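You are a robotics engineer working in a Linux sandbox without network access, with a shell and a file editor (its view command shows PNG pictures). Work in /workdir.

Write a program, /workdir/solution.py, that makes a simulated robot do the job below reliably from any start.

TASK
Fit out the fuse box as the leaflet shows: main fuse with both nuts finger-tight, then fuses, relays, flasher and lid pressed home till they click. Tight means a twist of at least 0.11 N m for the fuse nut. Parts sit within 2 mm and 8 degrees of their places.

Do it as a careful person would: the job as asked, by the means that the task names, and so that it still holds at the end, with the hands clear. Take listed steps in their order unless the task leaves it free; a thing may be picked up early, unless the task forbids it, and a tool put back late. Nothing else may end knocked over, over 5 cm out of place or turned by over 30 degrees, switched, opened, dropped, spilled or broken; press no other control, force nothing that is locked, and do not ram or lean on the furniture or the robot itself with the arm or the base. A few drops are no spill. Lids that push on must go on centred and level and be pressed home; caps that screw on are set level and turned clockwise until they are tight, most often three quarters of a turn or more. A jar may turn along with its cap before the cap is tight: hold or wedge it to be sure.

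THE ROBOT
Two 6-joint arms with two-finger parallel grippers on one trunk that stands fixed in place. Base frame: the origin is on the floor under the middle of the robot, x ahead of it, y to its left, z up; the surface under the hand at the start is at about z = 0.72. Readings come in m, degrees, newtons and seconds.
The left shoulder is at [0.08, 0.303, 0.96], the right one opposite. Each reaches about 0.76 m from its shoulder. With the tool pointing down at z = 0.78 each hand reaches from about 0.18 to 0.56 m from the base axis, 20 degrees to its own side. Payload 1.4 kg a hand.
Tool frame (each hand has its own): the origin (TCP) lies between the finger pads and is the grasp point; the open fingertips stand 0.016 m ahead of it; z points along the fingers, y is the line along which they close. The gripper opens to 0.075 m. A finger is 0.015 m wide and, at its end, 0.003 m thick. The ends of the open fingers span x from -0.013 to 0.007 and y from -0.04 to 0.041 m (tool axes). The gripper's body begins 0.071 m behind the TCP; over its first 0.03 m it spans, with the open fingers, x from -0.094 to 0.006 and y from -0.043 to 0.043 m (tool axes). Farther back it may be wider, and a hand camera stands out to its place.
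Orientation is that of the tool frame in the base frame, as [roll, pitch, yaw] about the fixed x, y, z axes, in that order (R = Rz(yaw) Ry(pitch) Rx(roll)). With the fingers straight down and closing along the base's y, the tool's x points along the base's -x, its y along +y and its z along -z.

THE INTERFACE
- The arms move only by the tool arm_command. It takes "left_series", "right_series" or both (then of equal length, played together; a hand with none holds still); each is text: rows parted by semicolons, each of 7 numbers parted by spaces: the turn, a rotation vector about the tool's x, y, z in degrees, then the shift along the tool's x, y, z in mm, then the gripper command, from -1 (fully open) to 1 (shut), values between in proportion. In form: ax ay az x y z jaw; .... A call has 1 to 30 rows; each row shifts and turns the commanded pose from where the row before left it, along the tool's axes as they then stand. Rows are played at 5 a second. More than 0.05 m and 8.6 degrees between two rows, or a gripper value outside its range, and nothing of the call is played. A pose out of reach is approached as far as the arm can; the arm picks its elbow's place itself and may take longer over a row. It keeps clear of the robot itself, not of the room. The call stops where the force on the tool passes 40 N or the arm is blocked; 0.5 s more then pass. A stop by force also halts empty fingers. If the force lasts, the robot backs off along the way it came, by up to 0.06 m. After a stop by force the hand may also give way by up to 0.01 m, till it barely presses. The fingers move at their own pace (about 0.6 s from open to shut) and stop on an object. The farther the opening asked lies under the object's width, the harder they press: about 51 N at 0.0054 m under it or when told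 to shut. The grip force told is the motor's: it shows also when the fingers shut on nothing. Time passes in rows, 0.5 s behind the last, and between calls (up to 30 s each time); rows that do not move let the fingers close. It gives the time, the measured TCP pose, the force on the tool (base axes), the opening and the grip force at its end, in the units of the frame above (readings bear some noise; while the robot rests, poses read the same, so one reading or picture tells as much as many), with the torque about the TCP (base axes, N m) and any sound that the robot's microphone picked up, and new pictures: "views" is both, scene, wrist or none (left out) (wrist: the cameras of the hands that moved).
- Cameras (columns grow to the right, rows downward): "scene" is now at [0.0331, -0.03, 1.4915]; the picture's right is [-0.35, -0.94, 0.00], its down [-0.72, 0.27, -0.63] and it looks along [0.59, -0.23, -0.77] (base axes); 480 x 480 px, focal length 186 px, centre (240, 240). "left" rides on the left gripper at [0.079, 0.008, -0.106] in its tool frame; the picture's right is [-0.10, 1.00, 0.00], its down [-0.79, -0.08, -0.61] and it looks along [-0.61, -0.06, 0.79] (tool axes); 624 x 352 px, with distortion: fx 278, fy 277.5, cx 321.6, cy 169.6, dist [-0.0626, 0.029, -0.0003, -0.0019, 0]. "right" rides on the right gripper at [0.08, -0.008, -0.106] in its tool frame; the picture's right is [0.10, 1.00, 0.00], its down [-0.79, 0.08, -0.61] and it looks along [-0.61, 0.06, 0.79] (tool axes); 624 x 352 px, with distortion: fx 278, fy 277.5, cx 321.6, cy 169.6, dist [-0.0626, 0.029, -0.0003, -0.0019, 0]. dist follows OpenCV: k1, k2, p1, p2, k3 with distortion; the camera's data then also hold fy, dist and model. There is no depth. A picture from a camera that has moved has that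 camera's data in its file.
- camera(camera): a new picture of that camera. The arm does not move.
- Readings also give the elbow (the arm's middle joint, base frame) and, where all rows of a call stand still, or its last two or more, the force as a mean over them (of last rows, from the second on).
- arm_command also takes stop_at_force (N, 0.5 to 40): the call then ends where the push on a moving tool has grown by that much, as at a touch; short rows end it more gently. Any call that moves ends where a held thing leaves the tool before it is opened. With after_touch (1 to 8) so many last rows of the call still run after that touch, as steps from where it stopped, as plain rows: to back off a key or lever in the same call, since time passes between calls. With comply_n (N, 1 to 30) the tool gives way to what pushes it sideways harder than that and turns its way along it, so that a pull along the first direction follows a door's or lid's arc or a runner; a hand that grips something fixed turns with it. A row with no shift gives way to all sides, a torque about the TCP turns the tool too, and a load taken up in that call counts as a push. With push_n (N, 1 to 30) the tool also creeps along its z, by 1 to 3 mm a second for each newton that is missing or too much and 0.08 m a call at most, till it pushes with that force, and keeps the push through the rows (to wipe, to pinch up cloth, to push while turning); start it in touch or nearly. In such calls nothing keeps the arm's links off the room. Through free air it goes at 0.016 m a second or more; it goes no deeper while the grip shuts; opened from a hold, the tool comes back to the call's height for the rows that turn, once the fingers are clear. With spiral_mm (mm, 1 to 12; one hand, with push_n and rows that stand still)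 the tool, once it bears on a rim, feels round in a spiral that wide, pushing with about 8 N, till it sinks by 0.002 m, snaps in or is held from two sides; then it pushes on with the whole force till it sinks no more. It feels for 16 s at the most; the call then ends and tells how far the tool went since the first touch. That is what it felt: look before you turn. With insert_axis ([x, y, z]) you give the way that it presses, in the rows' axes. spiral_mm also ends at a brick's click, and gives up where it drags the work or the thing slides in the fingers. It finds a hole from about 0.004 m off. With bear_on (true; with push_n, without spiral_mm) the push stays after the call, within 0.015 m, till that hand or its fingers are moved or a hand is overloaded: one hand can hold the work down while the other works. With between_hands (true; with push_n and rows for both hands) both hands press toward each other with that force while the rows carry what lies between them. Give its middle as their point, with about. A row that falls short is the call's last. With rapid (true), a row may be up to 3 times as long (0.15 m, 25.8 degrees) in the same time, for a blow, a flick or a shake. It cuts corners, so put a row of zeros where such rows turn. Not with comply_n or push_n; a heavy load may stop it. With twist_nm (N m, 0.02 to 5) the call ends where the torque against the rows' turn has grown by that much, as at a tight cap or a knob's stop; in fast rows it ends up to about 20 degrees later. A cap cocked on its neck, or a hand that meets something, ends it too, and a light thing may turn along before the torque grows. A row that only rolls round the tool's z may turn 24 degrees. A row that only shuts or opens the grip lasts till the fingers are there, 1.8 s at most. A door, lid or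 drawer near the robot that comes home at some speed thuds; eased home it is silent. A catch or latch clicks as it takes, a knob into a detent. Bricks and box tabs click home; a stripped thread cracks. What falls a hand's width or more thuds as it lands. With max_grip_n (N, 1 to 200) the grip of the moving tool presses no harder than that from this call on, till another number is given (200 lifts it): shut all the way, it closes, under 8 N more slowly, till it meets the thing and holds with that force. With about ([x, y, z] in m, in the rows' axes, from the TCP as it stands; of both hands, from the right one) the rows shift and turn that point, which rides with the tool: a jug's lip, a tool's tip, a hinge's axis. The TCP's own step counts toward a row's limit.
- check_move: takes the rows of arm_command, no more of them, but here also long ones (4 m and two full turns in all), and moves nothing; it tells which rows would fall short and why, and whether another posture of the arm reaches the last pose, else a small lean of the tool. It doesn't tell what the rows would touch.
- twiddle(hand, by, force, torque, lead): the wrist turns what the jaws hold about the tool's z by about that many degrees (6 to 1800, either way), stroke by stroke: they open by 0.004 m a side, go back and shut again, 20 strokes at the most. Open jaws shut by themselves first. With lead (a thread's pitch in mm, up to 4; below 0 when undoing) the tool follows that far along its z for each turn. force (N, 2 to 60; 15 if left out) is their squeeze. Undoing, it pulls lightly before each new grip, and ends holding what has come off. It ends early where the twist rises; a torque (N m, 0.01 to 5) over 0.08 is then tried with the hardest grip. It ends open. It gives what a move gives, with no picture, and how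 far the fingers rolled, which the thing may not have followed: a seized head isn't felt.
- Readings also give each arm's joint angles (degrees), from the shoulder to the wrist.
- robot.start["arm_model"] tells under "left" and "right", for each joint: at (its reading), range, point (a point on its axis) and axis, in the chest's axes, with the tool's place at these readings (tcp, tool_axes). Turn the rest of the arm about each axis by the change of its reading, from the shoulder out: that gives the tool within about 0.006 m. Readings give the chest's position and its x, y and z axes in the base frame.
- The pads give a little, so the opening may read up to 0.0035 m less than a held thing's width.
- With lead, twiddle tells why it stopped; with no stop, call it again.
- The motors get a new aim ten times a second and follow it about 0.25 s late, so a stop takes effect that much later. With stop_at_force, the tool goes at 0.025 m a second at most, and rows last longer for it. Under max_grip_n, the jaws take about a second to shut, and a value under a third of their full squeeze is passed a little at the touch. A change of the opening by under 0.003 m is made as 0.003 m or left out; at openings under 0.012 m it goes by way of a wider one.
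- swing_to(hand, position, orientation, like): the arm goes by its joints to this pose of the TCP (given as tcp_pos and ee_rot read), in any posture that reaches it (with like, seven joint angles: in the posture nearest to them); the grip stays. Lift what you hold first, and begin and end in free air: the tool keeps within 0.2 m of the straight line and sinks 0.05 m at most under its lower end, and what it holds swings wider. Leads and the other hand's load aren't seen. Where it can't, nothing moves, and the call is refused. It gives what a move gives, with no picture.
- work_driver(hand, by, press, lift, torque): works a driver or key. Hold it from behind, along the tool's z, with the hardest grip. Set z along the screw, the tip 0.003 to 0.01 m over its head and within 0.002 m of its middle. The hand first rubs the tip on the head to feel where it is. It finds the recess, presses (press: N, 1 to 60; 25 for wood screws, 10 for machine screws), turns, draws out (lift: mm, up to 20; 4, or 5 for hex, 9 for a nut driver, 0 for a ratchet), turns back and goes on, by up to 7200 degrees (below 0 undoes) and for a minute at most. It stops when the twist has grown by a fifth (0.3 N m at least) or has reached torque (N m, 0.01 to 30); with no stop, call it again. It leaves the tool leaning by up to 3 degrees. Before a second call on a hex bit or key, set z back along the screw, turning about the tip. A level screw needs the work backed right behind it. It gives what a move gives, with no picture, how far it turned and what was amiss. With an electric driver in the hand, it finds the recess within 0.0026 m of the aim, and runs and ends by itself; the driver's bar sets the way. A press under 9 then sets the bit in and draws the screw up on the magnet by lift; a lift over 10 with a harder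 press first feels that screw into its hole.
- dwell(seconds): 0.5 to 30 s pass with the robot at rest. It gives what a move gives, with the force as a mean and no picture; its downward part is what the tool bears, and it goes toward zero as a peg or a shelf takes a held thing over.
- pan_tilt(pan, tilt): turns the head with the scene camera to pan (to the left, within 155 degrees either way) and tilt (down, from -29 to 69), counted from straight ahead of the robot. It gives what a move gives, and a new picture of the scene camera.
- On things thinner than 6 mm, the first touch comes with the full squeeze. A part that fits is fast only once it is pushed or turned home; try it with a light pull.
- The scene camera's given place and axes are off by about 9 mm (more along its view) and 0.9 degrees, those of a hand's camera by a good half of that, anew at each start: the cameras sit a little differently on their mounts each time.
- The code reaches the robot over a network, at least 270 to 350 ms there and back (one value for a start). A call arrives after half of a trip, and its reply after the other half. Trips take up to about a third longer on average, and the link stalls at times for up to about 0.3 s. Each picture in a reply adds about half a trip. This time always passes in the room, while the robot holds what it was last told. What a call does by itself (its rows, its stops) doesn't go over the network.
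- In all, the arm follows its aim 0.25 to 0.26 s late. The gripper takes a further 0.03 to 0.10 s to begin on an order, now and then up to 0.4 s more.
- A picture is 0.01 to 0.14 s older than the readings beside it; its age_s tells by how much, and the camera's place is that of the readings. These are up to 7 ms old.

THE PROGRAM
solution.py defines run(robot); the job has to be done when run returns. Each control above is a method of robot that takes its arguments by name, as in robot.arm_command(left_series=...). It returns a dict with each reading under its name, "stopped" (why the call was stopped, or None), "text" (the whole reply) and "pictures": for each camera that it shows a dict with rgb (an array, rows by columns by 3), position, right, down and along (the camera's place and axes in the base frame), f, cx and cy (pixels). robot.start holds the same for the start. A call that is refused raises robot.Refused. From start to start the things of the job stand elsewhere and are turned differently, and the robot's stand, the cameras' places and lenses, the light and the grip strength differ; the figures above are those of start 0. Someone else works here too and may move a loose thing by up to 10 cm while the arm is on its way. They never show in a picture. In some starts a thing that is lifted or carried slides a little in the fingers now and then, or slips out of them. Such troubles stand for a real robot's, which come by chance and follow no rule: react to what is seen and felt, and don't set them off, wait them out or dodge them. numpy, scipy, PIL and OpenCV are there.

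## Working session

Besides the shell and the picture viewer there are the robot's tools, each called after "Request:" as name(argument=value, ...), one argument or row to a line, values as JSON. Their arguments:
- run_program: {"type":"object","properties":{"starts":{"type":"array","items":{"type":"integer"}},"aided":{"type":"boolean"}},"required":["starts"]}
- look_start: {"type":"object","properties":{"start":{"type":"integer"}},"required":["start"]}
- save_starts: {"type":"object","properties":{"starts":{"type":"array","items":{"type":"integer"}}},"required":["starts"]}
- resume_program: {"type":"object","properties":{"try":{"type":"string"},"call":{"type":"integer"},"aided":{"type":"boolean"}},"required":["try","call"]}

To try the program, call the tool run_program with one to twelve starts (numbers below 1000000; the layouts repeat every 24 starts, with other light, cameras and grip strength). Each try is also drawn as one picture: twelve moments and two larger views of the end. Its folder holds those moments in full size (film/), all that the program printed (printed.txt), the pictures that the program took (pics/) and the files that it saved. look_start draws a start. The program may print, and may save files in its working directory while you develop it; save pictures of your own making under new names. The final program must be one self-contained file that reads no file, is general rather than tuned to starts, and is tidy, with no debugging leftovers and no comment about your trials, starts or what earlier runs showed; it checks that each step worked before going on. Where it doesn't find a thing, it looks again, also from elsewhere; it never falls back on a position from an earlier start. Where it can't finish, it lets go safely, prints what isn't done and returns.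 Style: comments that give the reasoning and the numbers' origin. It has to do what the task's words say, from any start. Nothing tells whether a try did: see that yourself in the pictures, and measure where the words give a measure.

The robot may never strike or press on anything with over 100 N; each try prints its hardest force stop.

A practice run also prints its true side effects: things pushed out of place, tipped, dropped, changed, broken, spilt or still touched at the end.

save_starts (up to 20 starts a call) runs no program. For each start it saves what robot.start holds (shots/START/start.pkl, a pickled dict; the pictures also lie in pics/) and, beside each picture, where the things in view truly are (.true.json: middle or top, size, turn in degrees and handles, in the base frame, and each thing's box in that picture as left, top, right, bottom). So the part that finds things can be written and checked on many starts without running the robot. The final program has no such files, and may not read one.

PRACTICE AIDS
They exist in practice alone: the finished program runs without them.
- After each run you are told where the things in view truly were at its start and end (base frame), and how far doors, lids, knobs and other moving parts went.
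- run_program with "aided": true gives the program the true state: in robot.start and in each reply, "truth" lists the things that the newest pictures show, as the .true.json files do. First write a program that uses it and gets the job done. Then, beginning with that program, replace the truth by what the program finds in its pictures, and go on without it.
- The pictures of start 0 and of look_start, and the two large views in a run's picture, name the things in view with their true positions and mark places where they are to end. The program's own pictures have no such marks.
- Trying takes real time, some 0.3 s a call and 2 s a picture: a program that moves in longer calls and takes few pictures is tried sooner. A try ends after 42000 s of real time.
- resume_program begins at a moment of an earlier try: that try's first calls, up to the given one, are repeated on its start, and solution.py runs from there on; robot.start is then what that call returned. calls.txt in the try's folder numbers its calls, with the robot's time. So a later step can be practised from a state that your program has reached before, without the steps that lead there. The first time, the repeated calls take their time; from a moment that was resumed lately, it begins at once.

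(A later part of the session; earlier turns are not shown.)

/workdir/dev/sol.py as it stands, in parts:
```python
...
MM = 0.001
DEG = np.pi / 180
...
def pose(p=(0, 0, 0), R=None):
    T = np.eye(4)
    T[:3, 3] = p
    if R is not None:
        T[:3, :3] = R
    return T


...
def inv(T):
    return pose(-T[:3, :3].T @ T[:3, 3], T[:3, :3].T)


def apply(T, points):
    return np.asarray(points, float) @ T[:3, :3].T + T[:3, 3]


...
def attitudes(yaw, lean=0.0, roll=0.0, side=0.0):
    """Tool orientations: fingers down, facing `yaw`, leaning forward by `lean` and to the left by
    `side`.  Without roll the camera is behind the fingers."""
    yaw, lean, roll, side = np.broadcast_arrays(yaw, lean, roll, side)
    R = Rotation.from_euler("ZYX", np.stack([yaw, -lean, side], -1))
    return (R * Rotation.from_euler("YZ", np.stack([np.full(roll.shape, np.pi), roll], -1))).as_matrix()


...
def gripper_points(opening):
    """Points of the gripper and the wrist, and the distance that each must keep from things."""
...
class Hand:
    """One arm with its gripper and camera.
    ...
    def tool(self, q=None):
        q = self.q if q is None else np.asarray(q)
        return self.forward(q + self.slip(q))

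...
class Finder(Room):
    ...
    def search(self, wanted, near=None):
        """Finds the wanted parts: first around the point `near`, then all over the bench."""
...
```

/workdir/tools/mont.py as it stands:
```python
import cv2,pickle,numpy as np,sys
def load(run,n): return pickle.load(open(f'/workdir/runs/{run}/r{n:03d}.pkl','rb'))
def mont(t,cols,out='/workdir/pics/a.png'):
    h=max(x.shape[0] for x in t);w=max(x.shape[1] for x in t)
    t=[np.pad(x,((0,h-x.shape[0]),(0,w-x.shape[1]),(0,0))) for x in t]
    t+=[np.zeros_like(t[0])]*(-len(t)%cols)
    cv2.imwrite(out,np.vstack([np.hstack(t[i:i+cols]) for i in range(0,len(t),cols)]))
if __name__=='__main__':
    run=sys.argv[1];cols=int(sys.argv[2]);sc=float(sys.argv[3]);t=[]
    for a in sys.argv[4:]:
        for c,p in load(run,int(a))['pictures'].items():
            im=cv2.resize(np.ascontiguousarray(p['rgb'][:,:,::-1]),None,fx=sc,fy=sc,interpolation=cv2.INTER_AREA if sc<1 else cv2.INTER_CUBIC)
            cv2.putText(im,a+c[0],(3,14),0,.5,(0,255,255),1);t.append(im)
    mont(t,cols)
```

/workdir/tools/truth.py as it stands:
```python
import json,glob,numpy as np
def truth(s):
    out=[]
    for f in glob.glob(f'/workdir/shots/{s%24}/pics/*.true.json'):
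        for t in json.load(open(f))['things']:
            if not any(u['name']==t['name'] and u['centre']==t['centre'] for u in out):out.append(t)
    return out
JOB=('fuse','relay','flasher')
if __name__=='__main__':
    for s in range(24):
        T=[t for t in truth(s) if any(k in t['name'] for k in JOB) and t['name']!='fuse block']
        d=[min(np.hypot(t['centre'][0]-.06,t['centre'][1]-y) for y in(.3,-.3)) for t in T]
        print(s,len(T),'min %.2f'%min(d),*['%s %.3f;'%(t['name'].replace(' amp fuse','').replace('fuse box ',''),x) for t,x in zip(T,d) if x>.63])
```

View /workdir/pics/a.png

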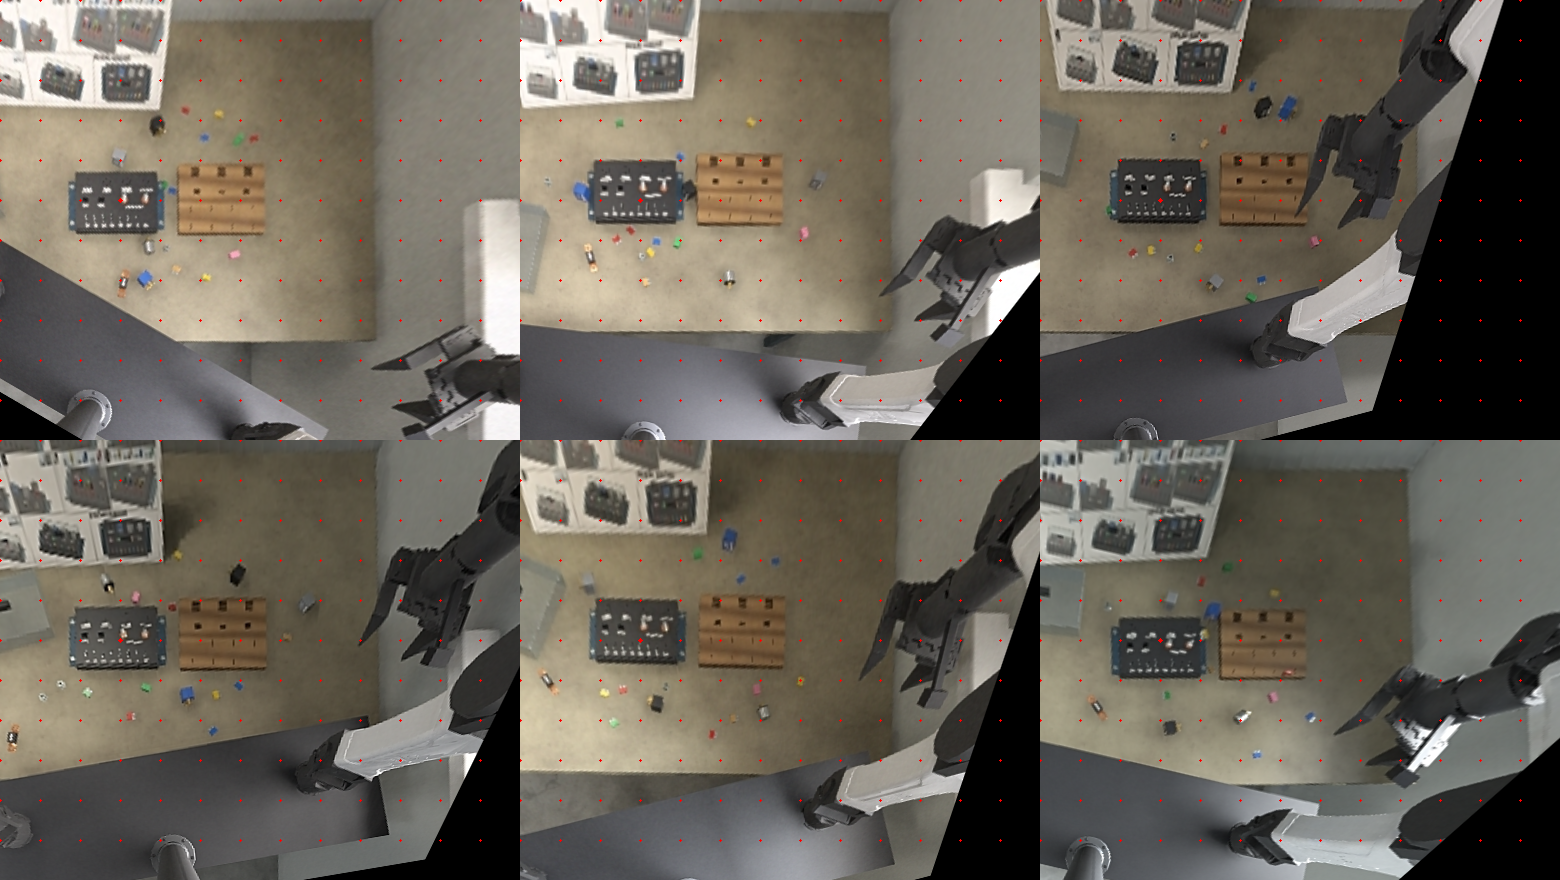

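```bash
cd /workdir
cat > /tmp/r.py <<'E'
import sys;sys.path[:0]=['/workdir/tools','/tmp']
from off import *
from truth import truth
B=pickle.load(open('/workdir/dev/boxes.pkl','rb')); pts,rad=gripper_points(.075);P=[];L=[]
for s in range(24):
    class Rb: start=pickle.load(open('/workdir/shots/%d/start.pkl'%s,'rb'))
    h=Hand(Rb,'right'); I=inv(B[s]); T=pose((0.26,-.42,.95),attitudes(-30*DEG))
    y=[apply(I,h.shoulder)[1]]+[(apply(I@X,pts)[:,1]-rad).min() for X in (h.tool(),T)]
    if min(y)<-.5: print(s,np.array(y)/MM)
    for t in truth(s):
        if 'lid' in t['name']: L.append(apply(I,t['centre']))
        elif re.search('amp|relay|flasher|cartr|nut|main',t['name']): P.append(apply(I,t['centre']))
print(np.percentile(P,[0,1,99,100],axis=0)/MM,np.percentile(L,[0,100],axis=0)/MM)
E
python3 /tmp/r.py; tools/story 033_start3; tools/story 033_start12;  tools/story 033_start23
```

```text
1 [-337.53 -529.17 -577.08]
5 [-384.95 -306.73 -550.36]
6 [-328.73 -546.62 -598.81]
11 [-312.82 -551.48 -568.33]
16 [-538.43 -544.08 -639.76]
17 [-349.22 -217.1  -514.65]
18 [-764.83 -529.74 -866.24]
19 [-383.88 -293.56 -507.16]
23 [-584.82 -405.65 -538.65]
[[-658.24 -691.77  -26.  ]
 [-577.   -535.43  -26.  ]
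 [ 214.89  611.53  -11.79]
 [ 255.18  716.27   -9.  ]] [[ 53.04 264.96   1.  ]
 [ 88.99 312.42   1.  ]]
== 033_start3
[53 25 162] checkpoint calibrated
[155 75 443] checkpoint found
[155 75 443] PICK main fuse left [-0 -0 1] [-1 0 0] 0 0 0.0120 0.0340
[177 78 506] PICK main fuse right [0 0 1] [1 0 0] 0 0 0.0120 0.0340
[214 97 581] TROUBLE the main fuse did not click
[242 101 644] PICK main fuse right [0 0 1] [-1 0 0] 0 0 0.0120 0.0340
[450 231 1026] TROUBLE the main fuse did not go in
[454 231 1032] TROUBLE there is no place for the main fuse
[457 231 1037] TROUBLE there is no place for the main fuse
[460 231 1041] TROUBLE there is no place for the main fuse
[463 231 1045] TROUBLE there is no place for the main fuse
[463 231 1045] PICK left nut right [0 0 1] [0 1 0] 10 0 0.0100 0.0290
[488 234 1090] TROUBLE the left nut is badly held
[508 238 1149] PICK left nut right [0 0 1] [0 1 0] -15 0 0.0100 0.0290
[554 257 1248] TROUBLE out of the right arm's reach
[570 262 1287] TROUBLE out of the right arm's reach
[576 262 1300] TROUBLE no grip can fit the right nut
[590 266 1344] TROUBLE no grip can fit the right nut
[604 270 1383] TROUBLE no grip can fit the right nut
== 033_start12
[53 25 142] checkpoint calibrated
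[157 75 401] checkpoint found
[157 75 401] PICK main fuse left [-0 -0 1] [1 0 0] 15 0 0.0120 0.0340
[177 78 457] PICK main fuse right [0 0 1] [0 1 0] 40 0 0.0105 0.0420
[237 111 571] RESULT main fuse
[237 111 571] PICK left nut right [0 0 1] [-0.87 0.5 0 ] 40 0 0.0100 0.0290
[302 139 692] TROUBLE out of the right arm's reach
[308 139 702] TROUBLE out of the right arm's reach
[313 139 709] TROUBLE out of the right arm's reach
[318 139 719] PICK right nut left [0 -0 1] [0.87 -0.5 0 ] 15 0 0.0100 0.0290
[344 142 774] PICK right nut right [0 0 1] [-0.87 0.5 0 ] 30 0 0.0100 0.0290
[400 162 887] TROUBLE out of the right arm's reach
[406 162 897] TROUBLE out of the right arm's reach
[411 162 905] TROUBLE out of the right arm's reach
== 033_start23
[53 25 153] checkpoint calibrated
[160 76 466] checkpoint found
[160 76 466] PICK 10 A#4 right [-0 -0 -1] [-1 0 0] 0 0 0.0118 0.0351
[175 79 500] TROUBLE the right arm was stopped: None
[499 228 1430] PICK 20 A#3 right [0 1 -0] [1 0 0] 40 0 0.0051 0.0351
[527 231 1485] PICK 20 A#3 left [0 1 -0] [-1 0 0] 0 0 0.0051 0.0351
[546 234 1525] MEET [0.31 0.1 0.8 ] [-0.57 -0.51 -0.65] [-0.26 0.85 -0.46] [0 -1 0] 0
[599 259 1635] RESULT 20 A#3
[599 259 1635] DRAG 40 A cartridge right [-64.95 37.5 0 ] [12.44 72.58 59.13 2.36 87.4 86.31] [-0 0.69 -0.72]
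[620 267 1692] PICK 40 A cartridge right [1 -0 -0] [0 0 1] 40 12 0.0070 0.0380
[644 270 1740] PICK 40 A cartridge left [1 -0 -0] [0 1 0] 0 0 0.0100 0.0300
[662 273 1775] MEET [0.36 0.03 0.82] [-0.46 -0.7 -0.55] [0.35 0.57 -0.74] [0 1 0] 10
```

```bash
cd /workdir; python3 - <<'E'
import sys;sys.path[:0]=['/workdir/tools','/tmp']
from off import *
import json
B={}
for s in range(24):
    for f in glob.glob('/workdir/shots/%d/**/*.true.json'%s,recursive=True):
        J=json.load(open(f)); J=J if isinstance(J,list) else J.get('things',J)
        for t in J:
            if t['name']=='fuse block': B[s]=t
print(len(B),B[list(B)[0]])
E
grep -E "\] (at|box|held|pressed|gauge|locate|shut|TROUBLE|LAY)" runs/033_start3/log.txt | sed -E 's/ +/ /g' | cut -c1-130 | head -48 | grep -v "\] box"; sed -n 172,181p runs/033_start23/trace.txt | sed -E 's/ +/ /g' | cut -c1-330
```

```text
1 {'name': 'fuse block', 'centre': [0.517, -0.439, 0.728], 'size': [0.208, 0.168, 0.016], 'yaw': -100.0, 'tilt': 0, 'foot_top_z': [0.72, 0.736]}
[159 76 471] locate main fuse hidden
[163 77 477] locate main fuse 0.09 [ 0.6 -1.56 0.12] [-0.03 0.11 -0.13]
[168 77 486] shut left 0.0172 0.0180
[170 78 490] held left 1.40 [-0.2 0.39 0.1 ] [-0.64 4.38 -0.1 ]
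[170 78 490] LAY main fuse [0.26 0.02 0.73] [-0. -0. 1.]
[181 79 522] locate main fuse 0.83 [0.16 1.17 0.07] [-0.25 0.09 -0.45]
[184 80 527] locate main fuse 0.80 [-1.99 0.99 0.14] [-0.07 0.11 0.35]
[187 80 533] shut right 0.0172 0.0180
[189 81 536] held right 1.34 [ 0.83 -0.2 0.13] [ 0.17 5.39 -0.41]
[191 82 541] held right 1.22 [1.6 0.23 0.14] [-0.37 2.68 -0.33]
[205 94 565] at [ 1.88 -0.11 19.12] [0.58 0.68 0.09] [ 0.21 -0.24 2.65] 
[206 94 568] pressed 3.0 [ 0.92 1.31 11.86]
[208 95 570] at [ 1.88 -0.49 18.87] [0.78 0.88 0.14] [-0.32 -0.47 3.98] 
[209 95 573] pressed 3.0 [ 1.65 2.26 12.4 ]
[211 96 575] at [ 1.86 -0.98 18.88] [0.92 1.1 0.15] [0.79 0.21 3.48] 
[212 96 578] pressed 5.0 [2.06 1.29 6.43]
[214 97 581] at [-0.63 -2.39 2.55] [1.25 0.68 0.32] [0.7 0.5 3.25] 
[214 97 581] TROUBLE the main fuse did not click
[218 97 587] LAY main fuse [0.26 0.02 0.73] [-0. -0. 1.]
[246 102 662] locate main fuse 0.83 [ 0.51 0.09 -0. ] [0.29 0.14 0.12]
[250 103 668] locate main fuse 0.86 [-0.74 0.95 0.1 ] [-0.31 0.07 0.12]
[256 103 678] shut right 0.0172 0.0180
[258 104 682] held right 1.32 [ 0.99 -0.17 0.15] [ 0.16 5.98 -0.35]
[260 105 687] held right 1.23 [1.65 0.33 0.13] [-0.26 2.56 -0.5 ]
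172 493.7 512/42 send r tip [ 467.54 -374.22 766.47] q [ -6.62 54.88 70.48 57.98 94.32 -17.91] F [-0.3 0.6 -1.8] M [-0.01 0.07 0.01] op 0.018 54.3 
173 494.6 515/42 send r tip [ 467.54 -374.21 766.42] q [ -6.62 54.89 70.48 57.98 94.32 -17.91] F [-1. 0.1 -2.75] M [-0.03 0.08 0.01] op 0.018 53.6 
174 498.6 523/42 send r tip [393.91 -80.01 798.77] q [ 37.81 39.91 88.2 47.7 89.89 -34.56] F [1.4 0.5 0.1] M [-0.07 0.01 -0.01] op 0.0 42.0 stopped in row 14 (right hand): the held thing left the tool; the commanded pose is now the measured one heard: thud stopped in row 14 (right hand): the held thing left the tool; the command
175 499.6 524/42 rebase r tip [394.26 -80.07 798.7 ] q [ 37.79 39.91 88.22 47.62 89.94 -34.57] F [-0.2 -0.3 0.3] M [ 0.04 -0.01 -0.03] op 0.0 41.9 
176 500.6 525/42 send l tip [258.66 421.3 935.66] q [-29.49 1.72 109.33 69.53 92.3 -0.1 ] F [ 0.9 -0.4 -0.7] M [ 0. -0.04 0. ] op 0.075 0.1 
177 502.0 527/42 send l tip [258.66 421.3 935.66] q [-29.49 1.72 109.33 69.53 92.3 -0.1 ] F [ 0.34 0.31 -0.17] M [ 0. 0. -0.01] op 0.075 0.1 
178 503.0 528/42 send r tip [394.49 -80.35 798.7 ] q [ 37.74 39.91 88.22 47.61 89.93 -34.59] F [ 0.1 -0.1 0. ] M [0. 0.01 0.02] op 0.0 41.4 
179 504.6 529/42 send r tip [394.53 -80.41 798.76] q [ 37.75 39.91 88.22 47.62 89.98 -34.59] F [ 0.12 -0.12 -0.14] M [ 0.01 -0.02 -0.03] op 0.0059 0.1 
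180 507.9 532/42 send r tip [356.49 -62.42 823.37] q [39.43 56.05 58.37 79.79 89.71 0.61] F [-2.5 -2. -0.5] M [ 0.02 -0.01 0.02] op 0.0059 0.0 
181 508.9 534/42 send r tip [356.59 -62.51 823.37] q [39.43 56.05 58.36 79.79 89.76 0.61] F [-2.2 -1.95 -0.58] M [0.03 0. 0.03] op 0.0059 0.1 
```

```bash
cd /workdir; tools/shots 033_start3 4 24 7
```

```text
73
```

View /workdir/pics/a.png

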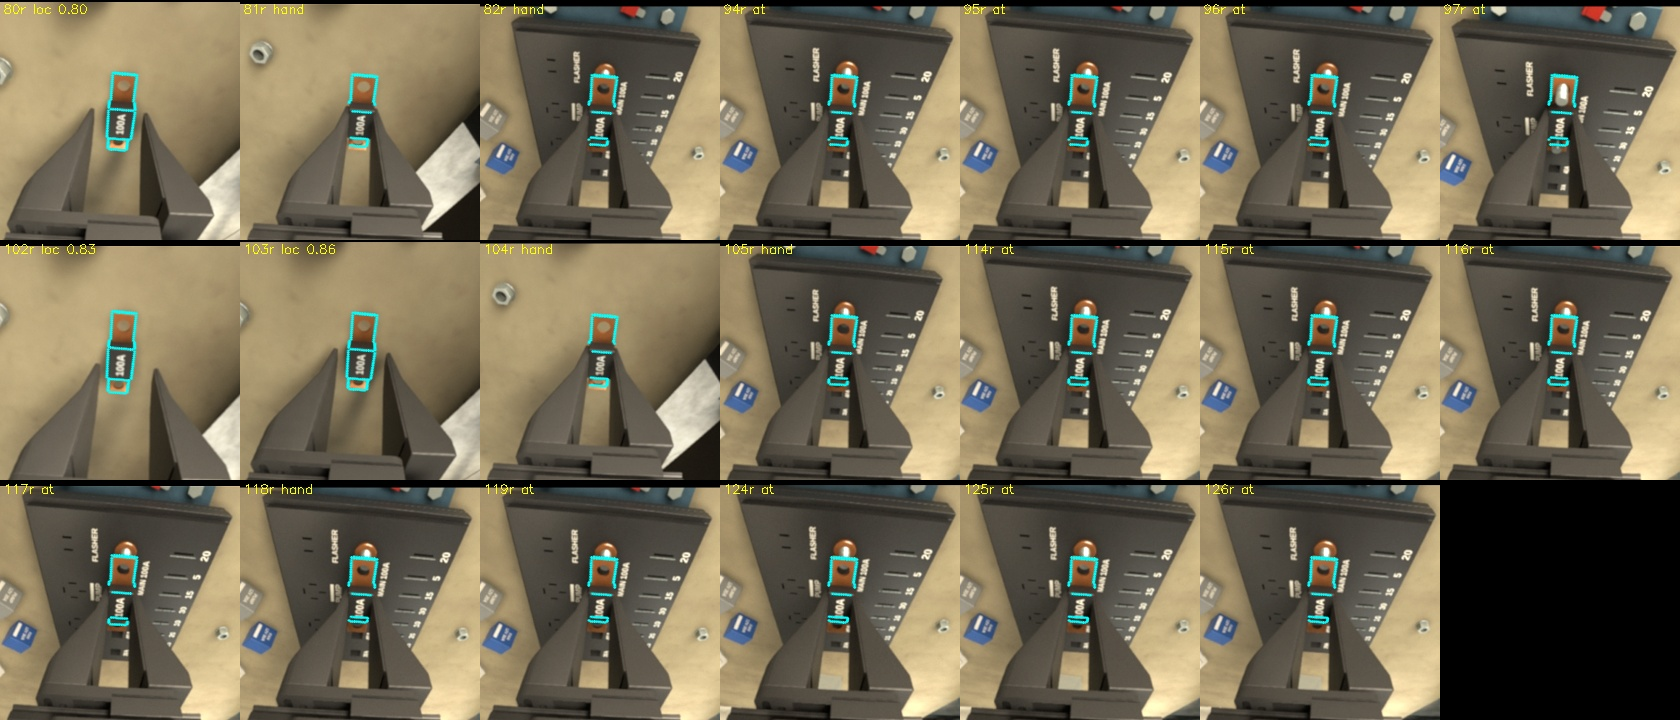

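View /workdir/runs/033_start23/film.png

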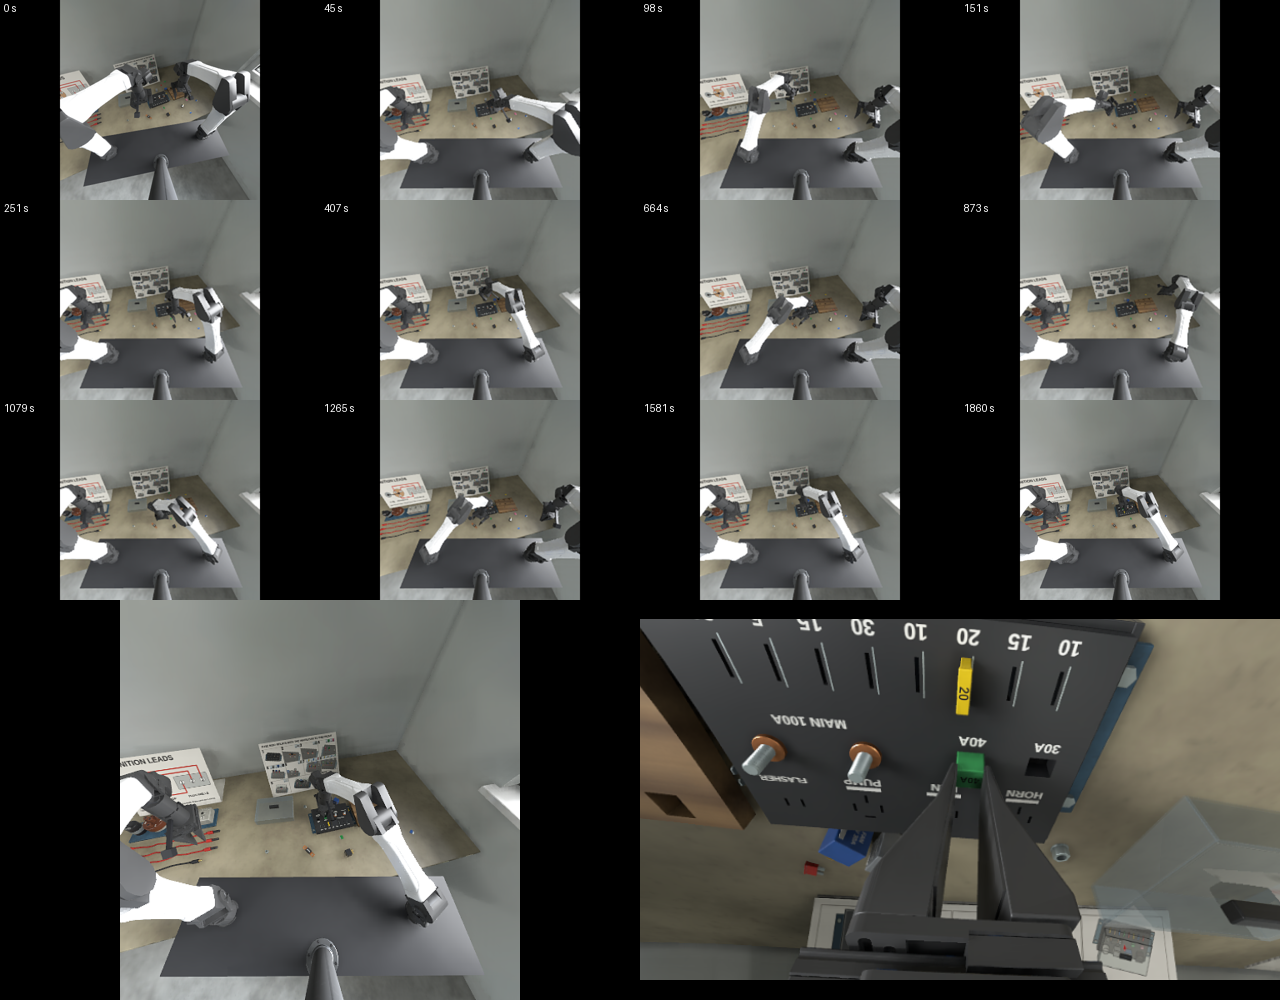

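```bash
cd /workdir; grep -E "cand red" runs/033_start23/log.txt | sed -E 's/ +/ /g' | awk '!s[$2 $7]++' | head -20; tools/vv 033_start23 3 78 79 80 81 82 83
```

```text
[108 52 286] cand red blade 0.86 [ 174.21 -107.87 -25.45] True
[108 52 286] cand red blade 0.52 [ -69.61 -307.51 -2.63] True
[155 75 428] cand red blade 0.85 [ 173.72 -108.14 -25.35] True
[155 75 428] cand red blade 0.44 [ -67.91 -308.36 -5.34] True
[240 109 640] cand red blade 0.89 [ 173.55 -108.34 -25.34] True
[287 131 788] cand red blade 0.78 [ 174.07 -108.53 -25.45] True
[342 158 944] cand red blade 0.78 [ 174.3 -108.65 -25.35] True
[390 180 1096] cand red blade 0.77 [ 174.3 -107.99 -25.62] True
[446 207 1243] cand red blade 0.84 [ 174.27 -108.3 -25.3 ] True
[494 228 1397] cand red blade 0.78 [ 174.21 -108.31 -25.36] True
```

View /workdir/pics/a.png

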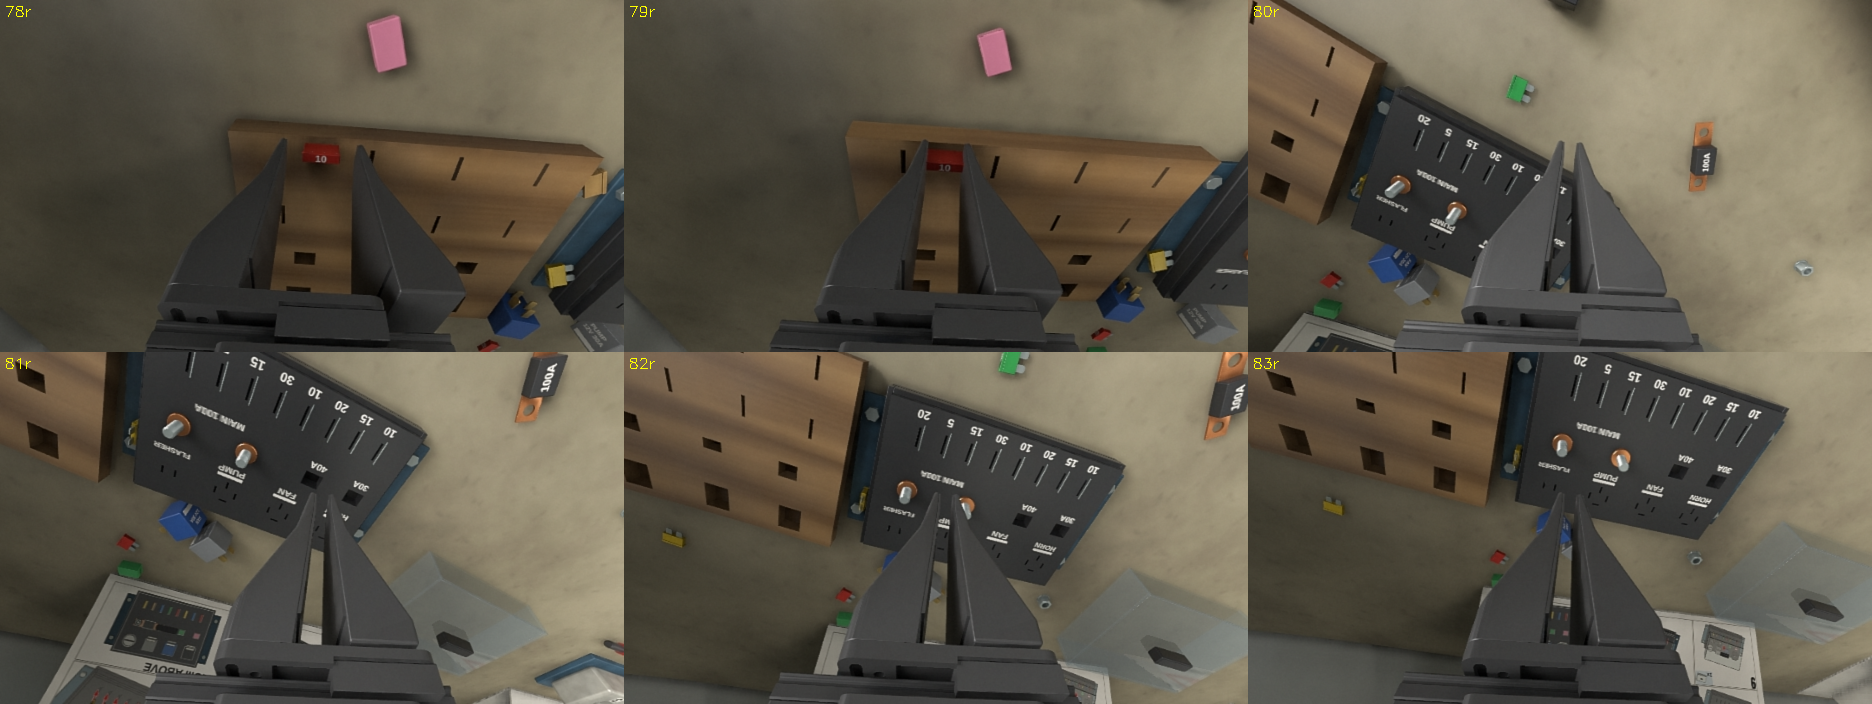

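```bash
cd /workdir && wc -l src/*
```

```text
    60 src/dbg.py
   193 src/s1_geom.py
    74 src/s1h_shape.py
   365 src/s2_arm.py
   144 src/s3_box.py
   149 src/s3k_kinds.py
    49 src/s4_cal.py
   223 src/s4v_vision.py
   208 src/s5_room.py
   249 src/s6_find.py
   231 src/s7_plan.py
   163 src/s8_work.py
   234 src/s9_fit.py
  2342 total
```

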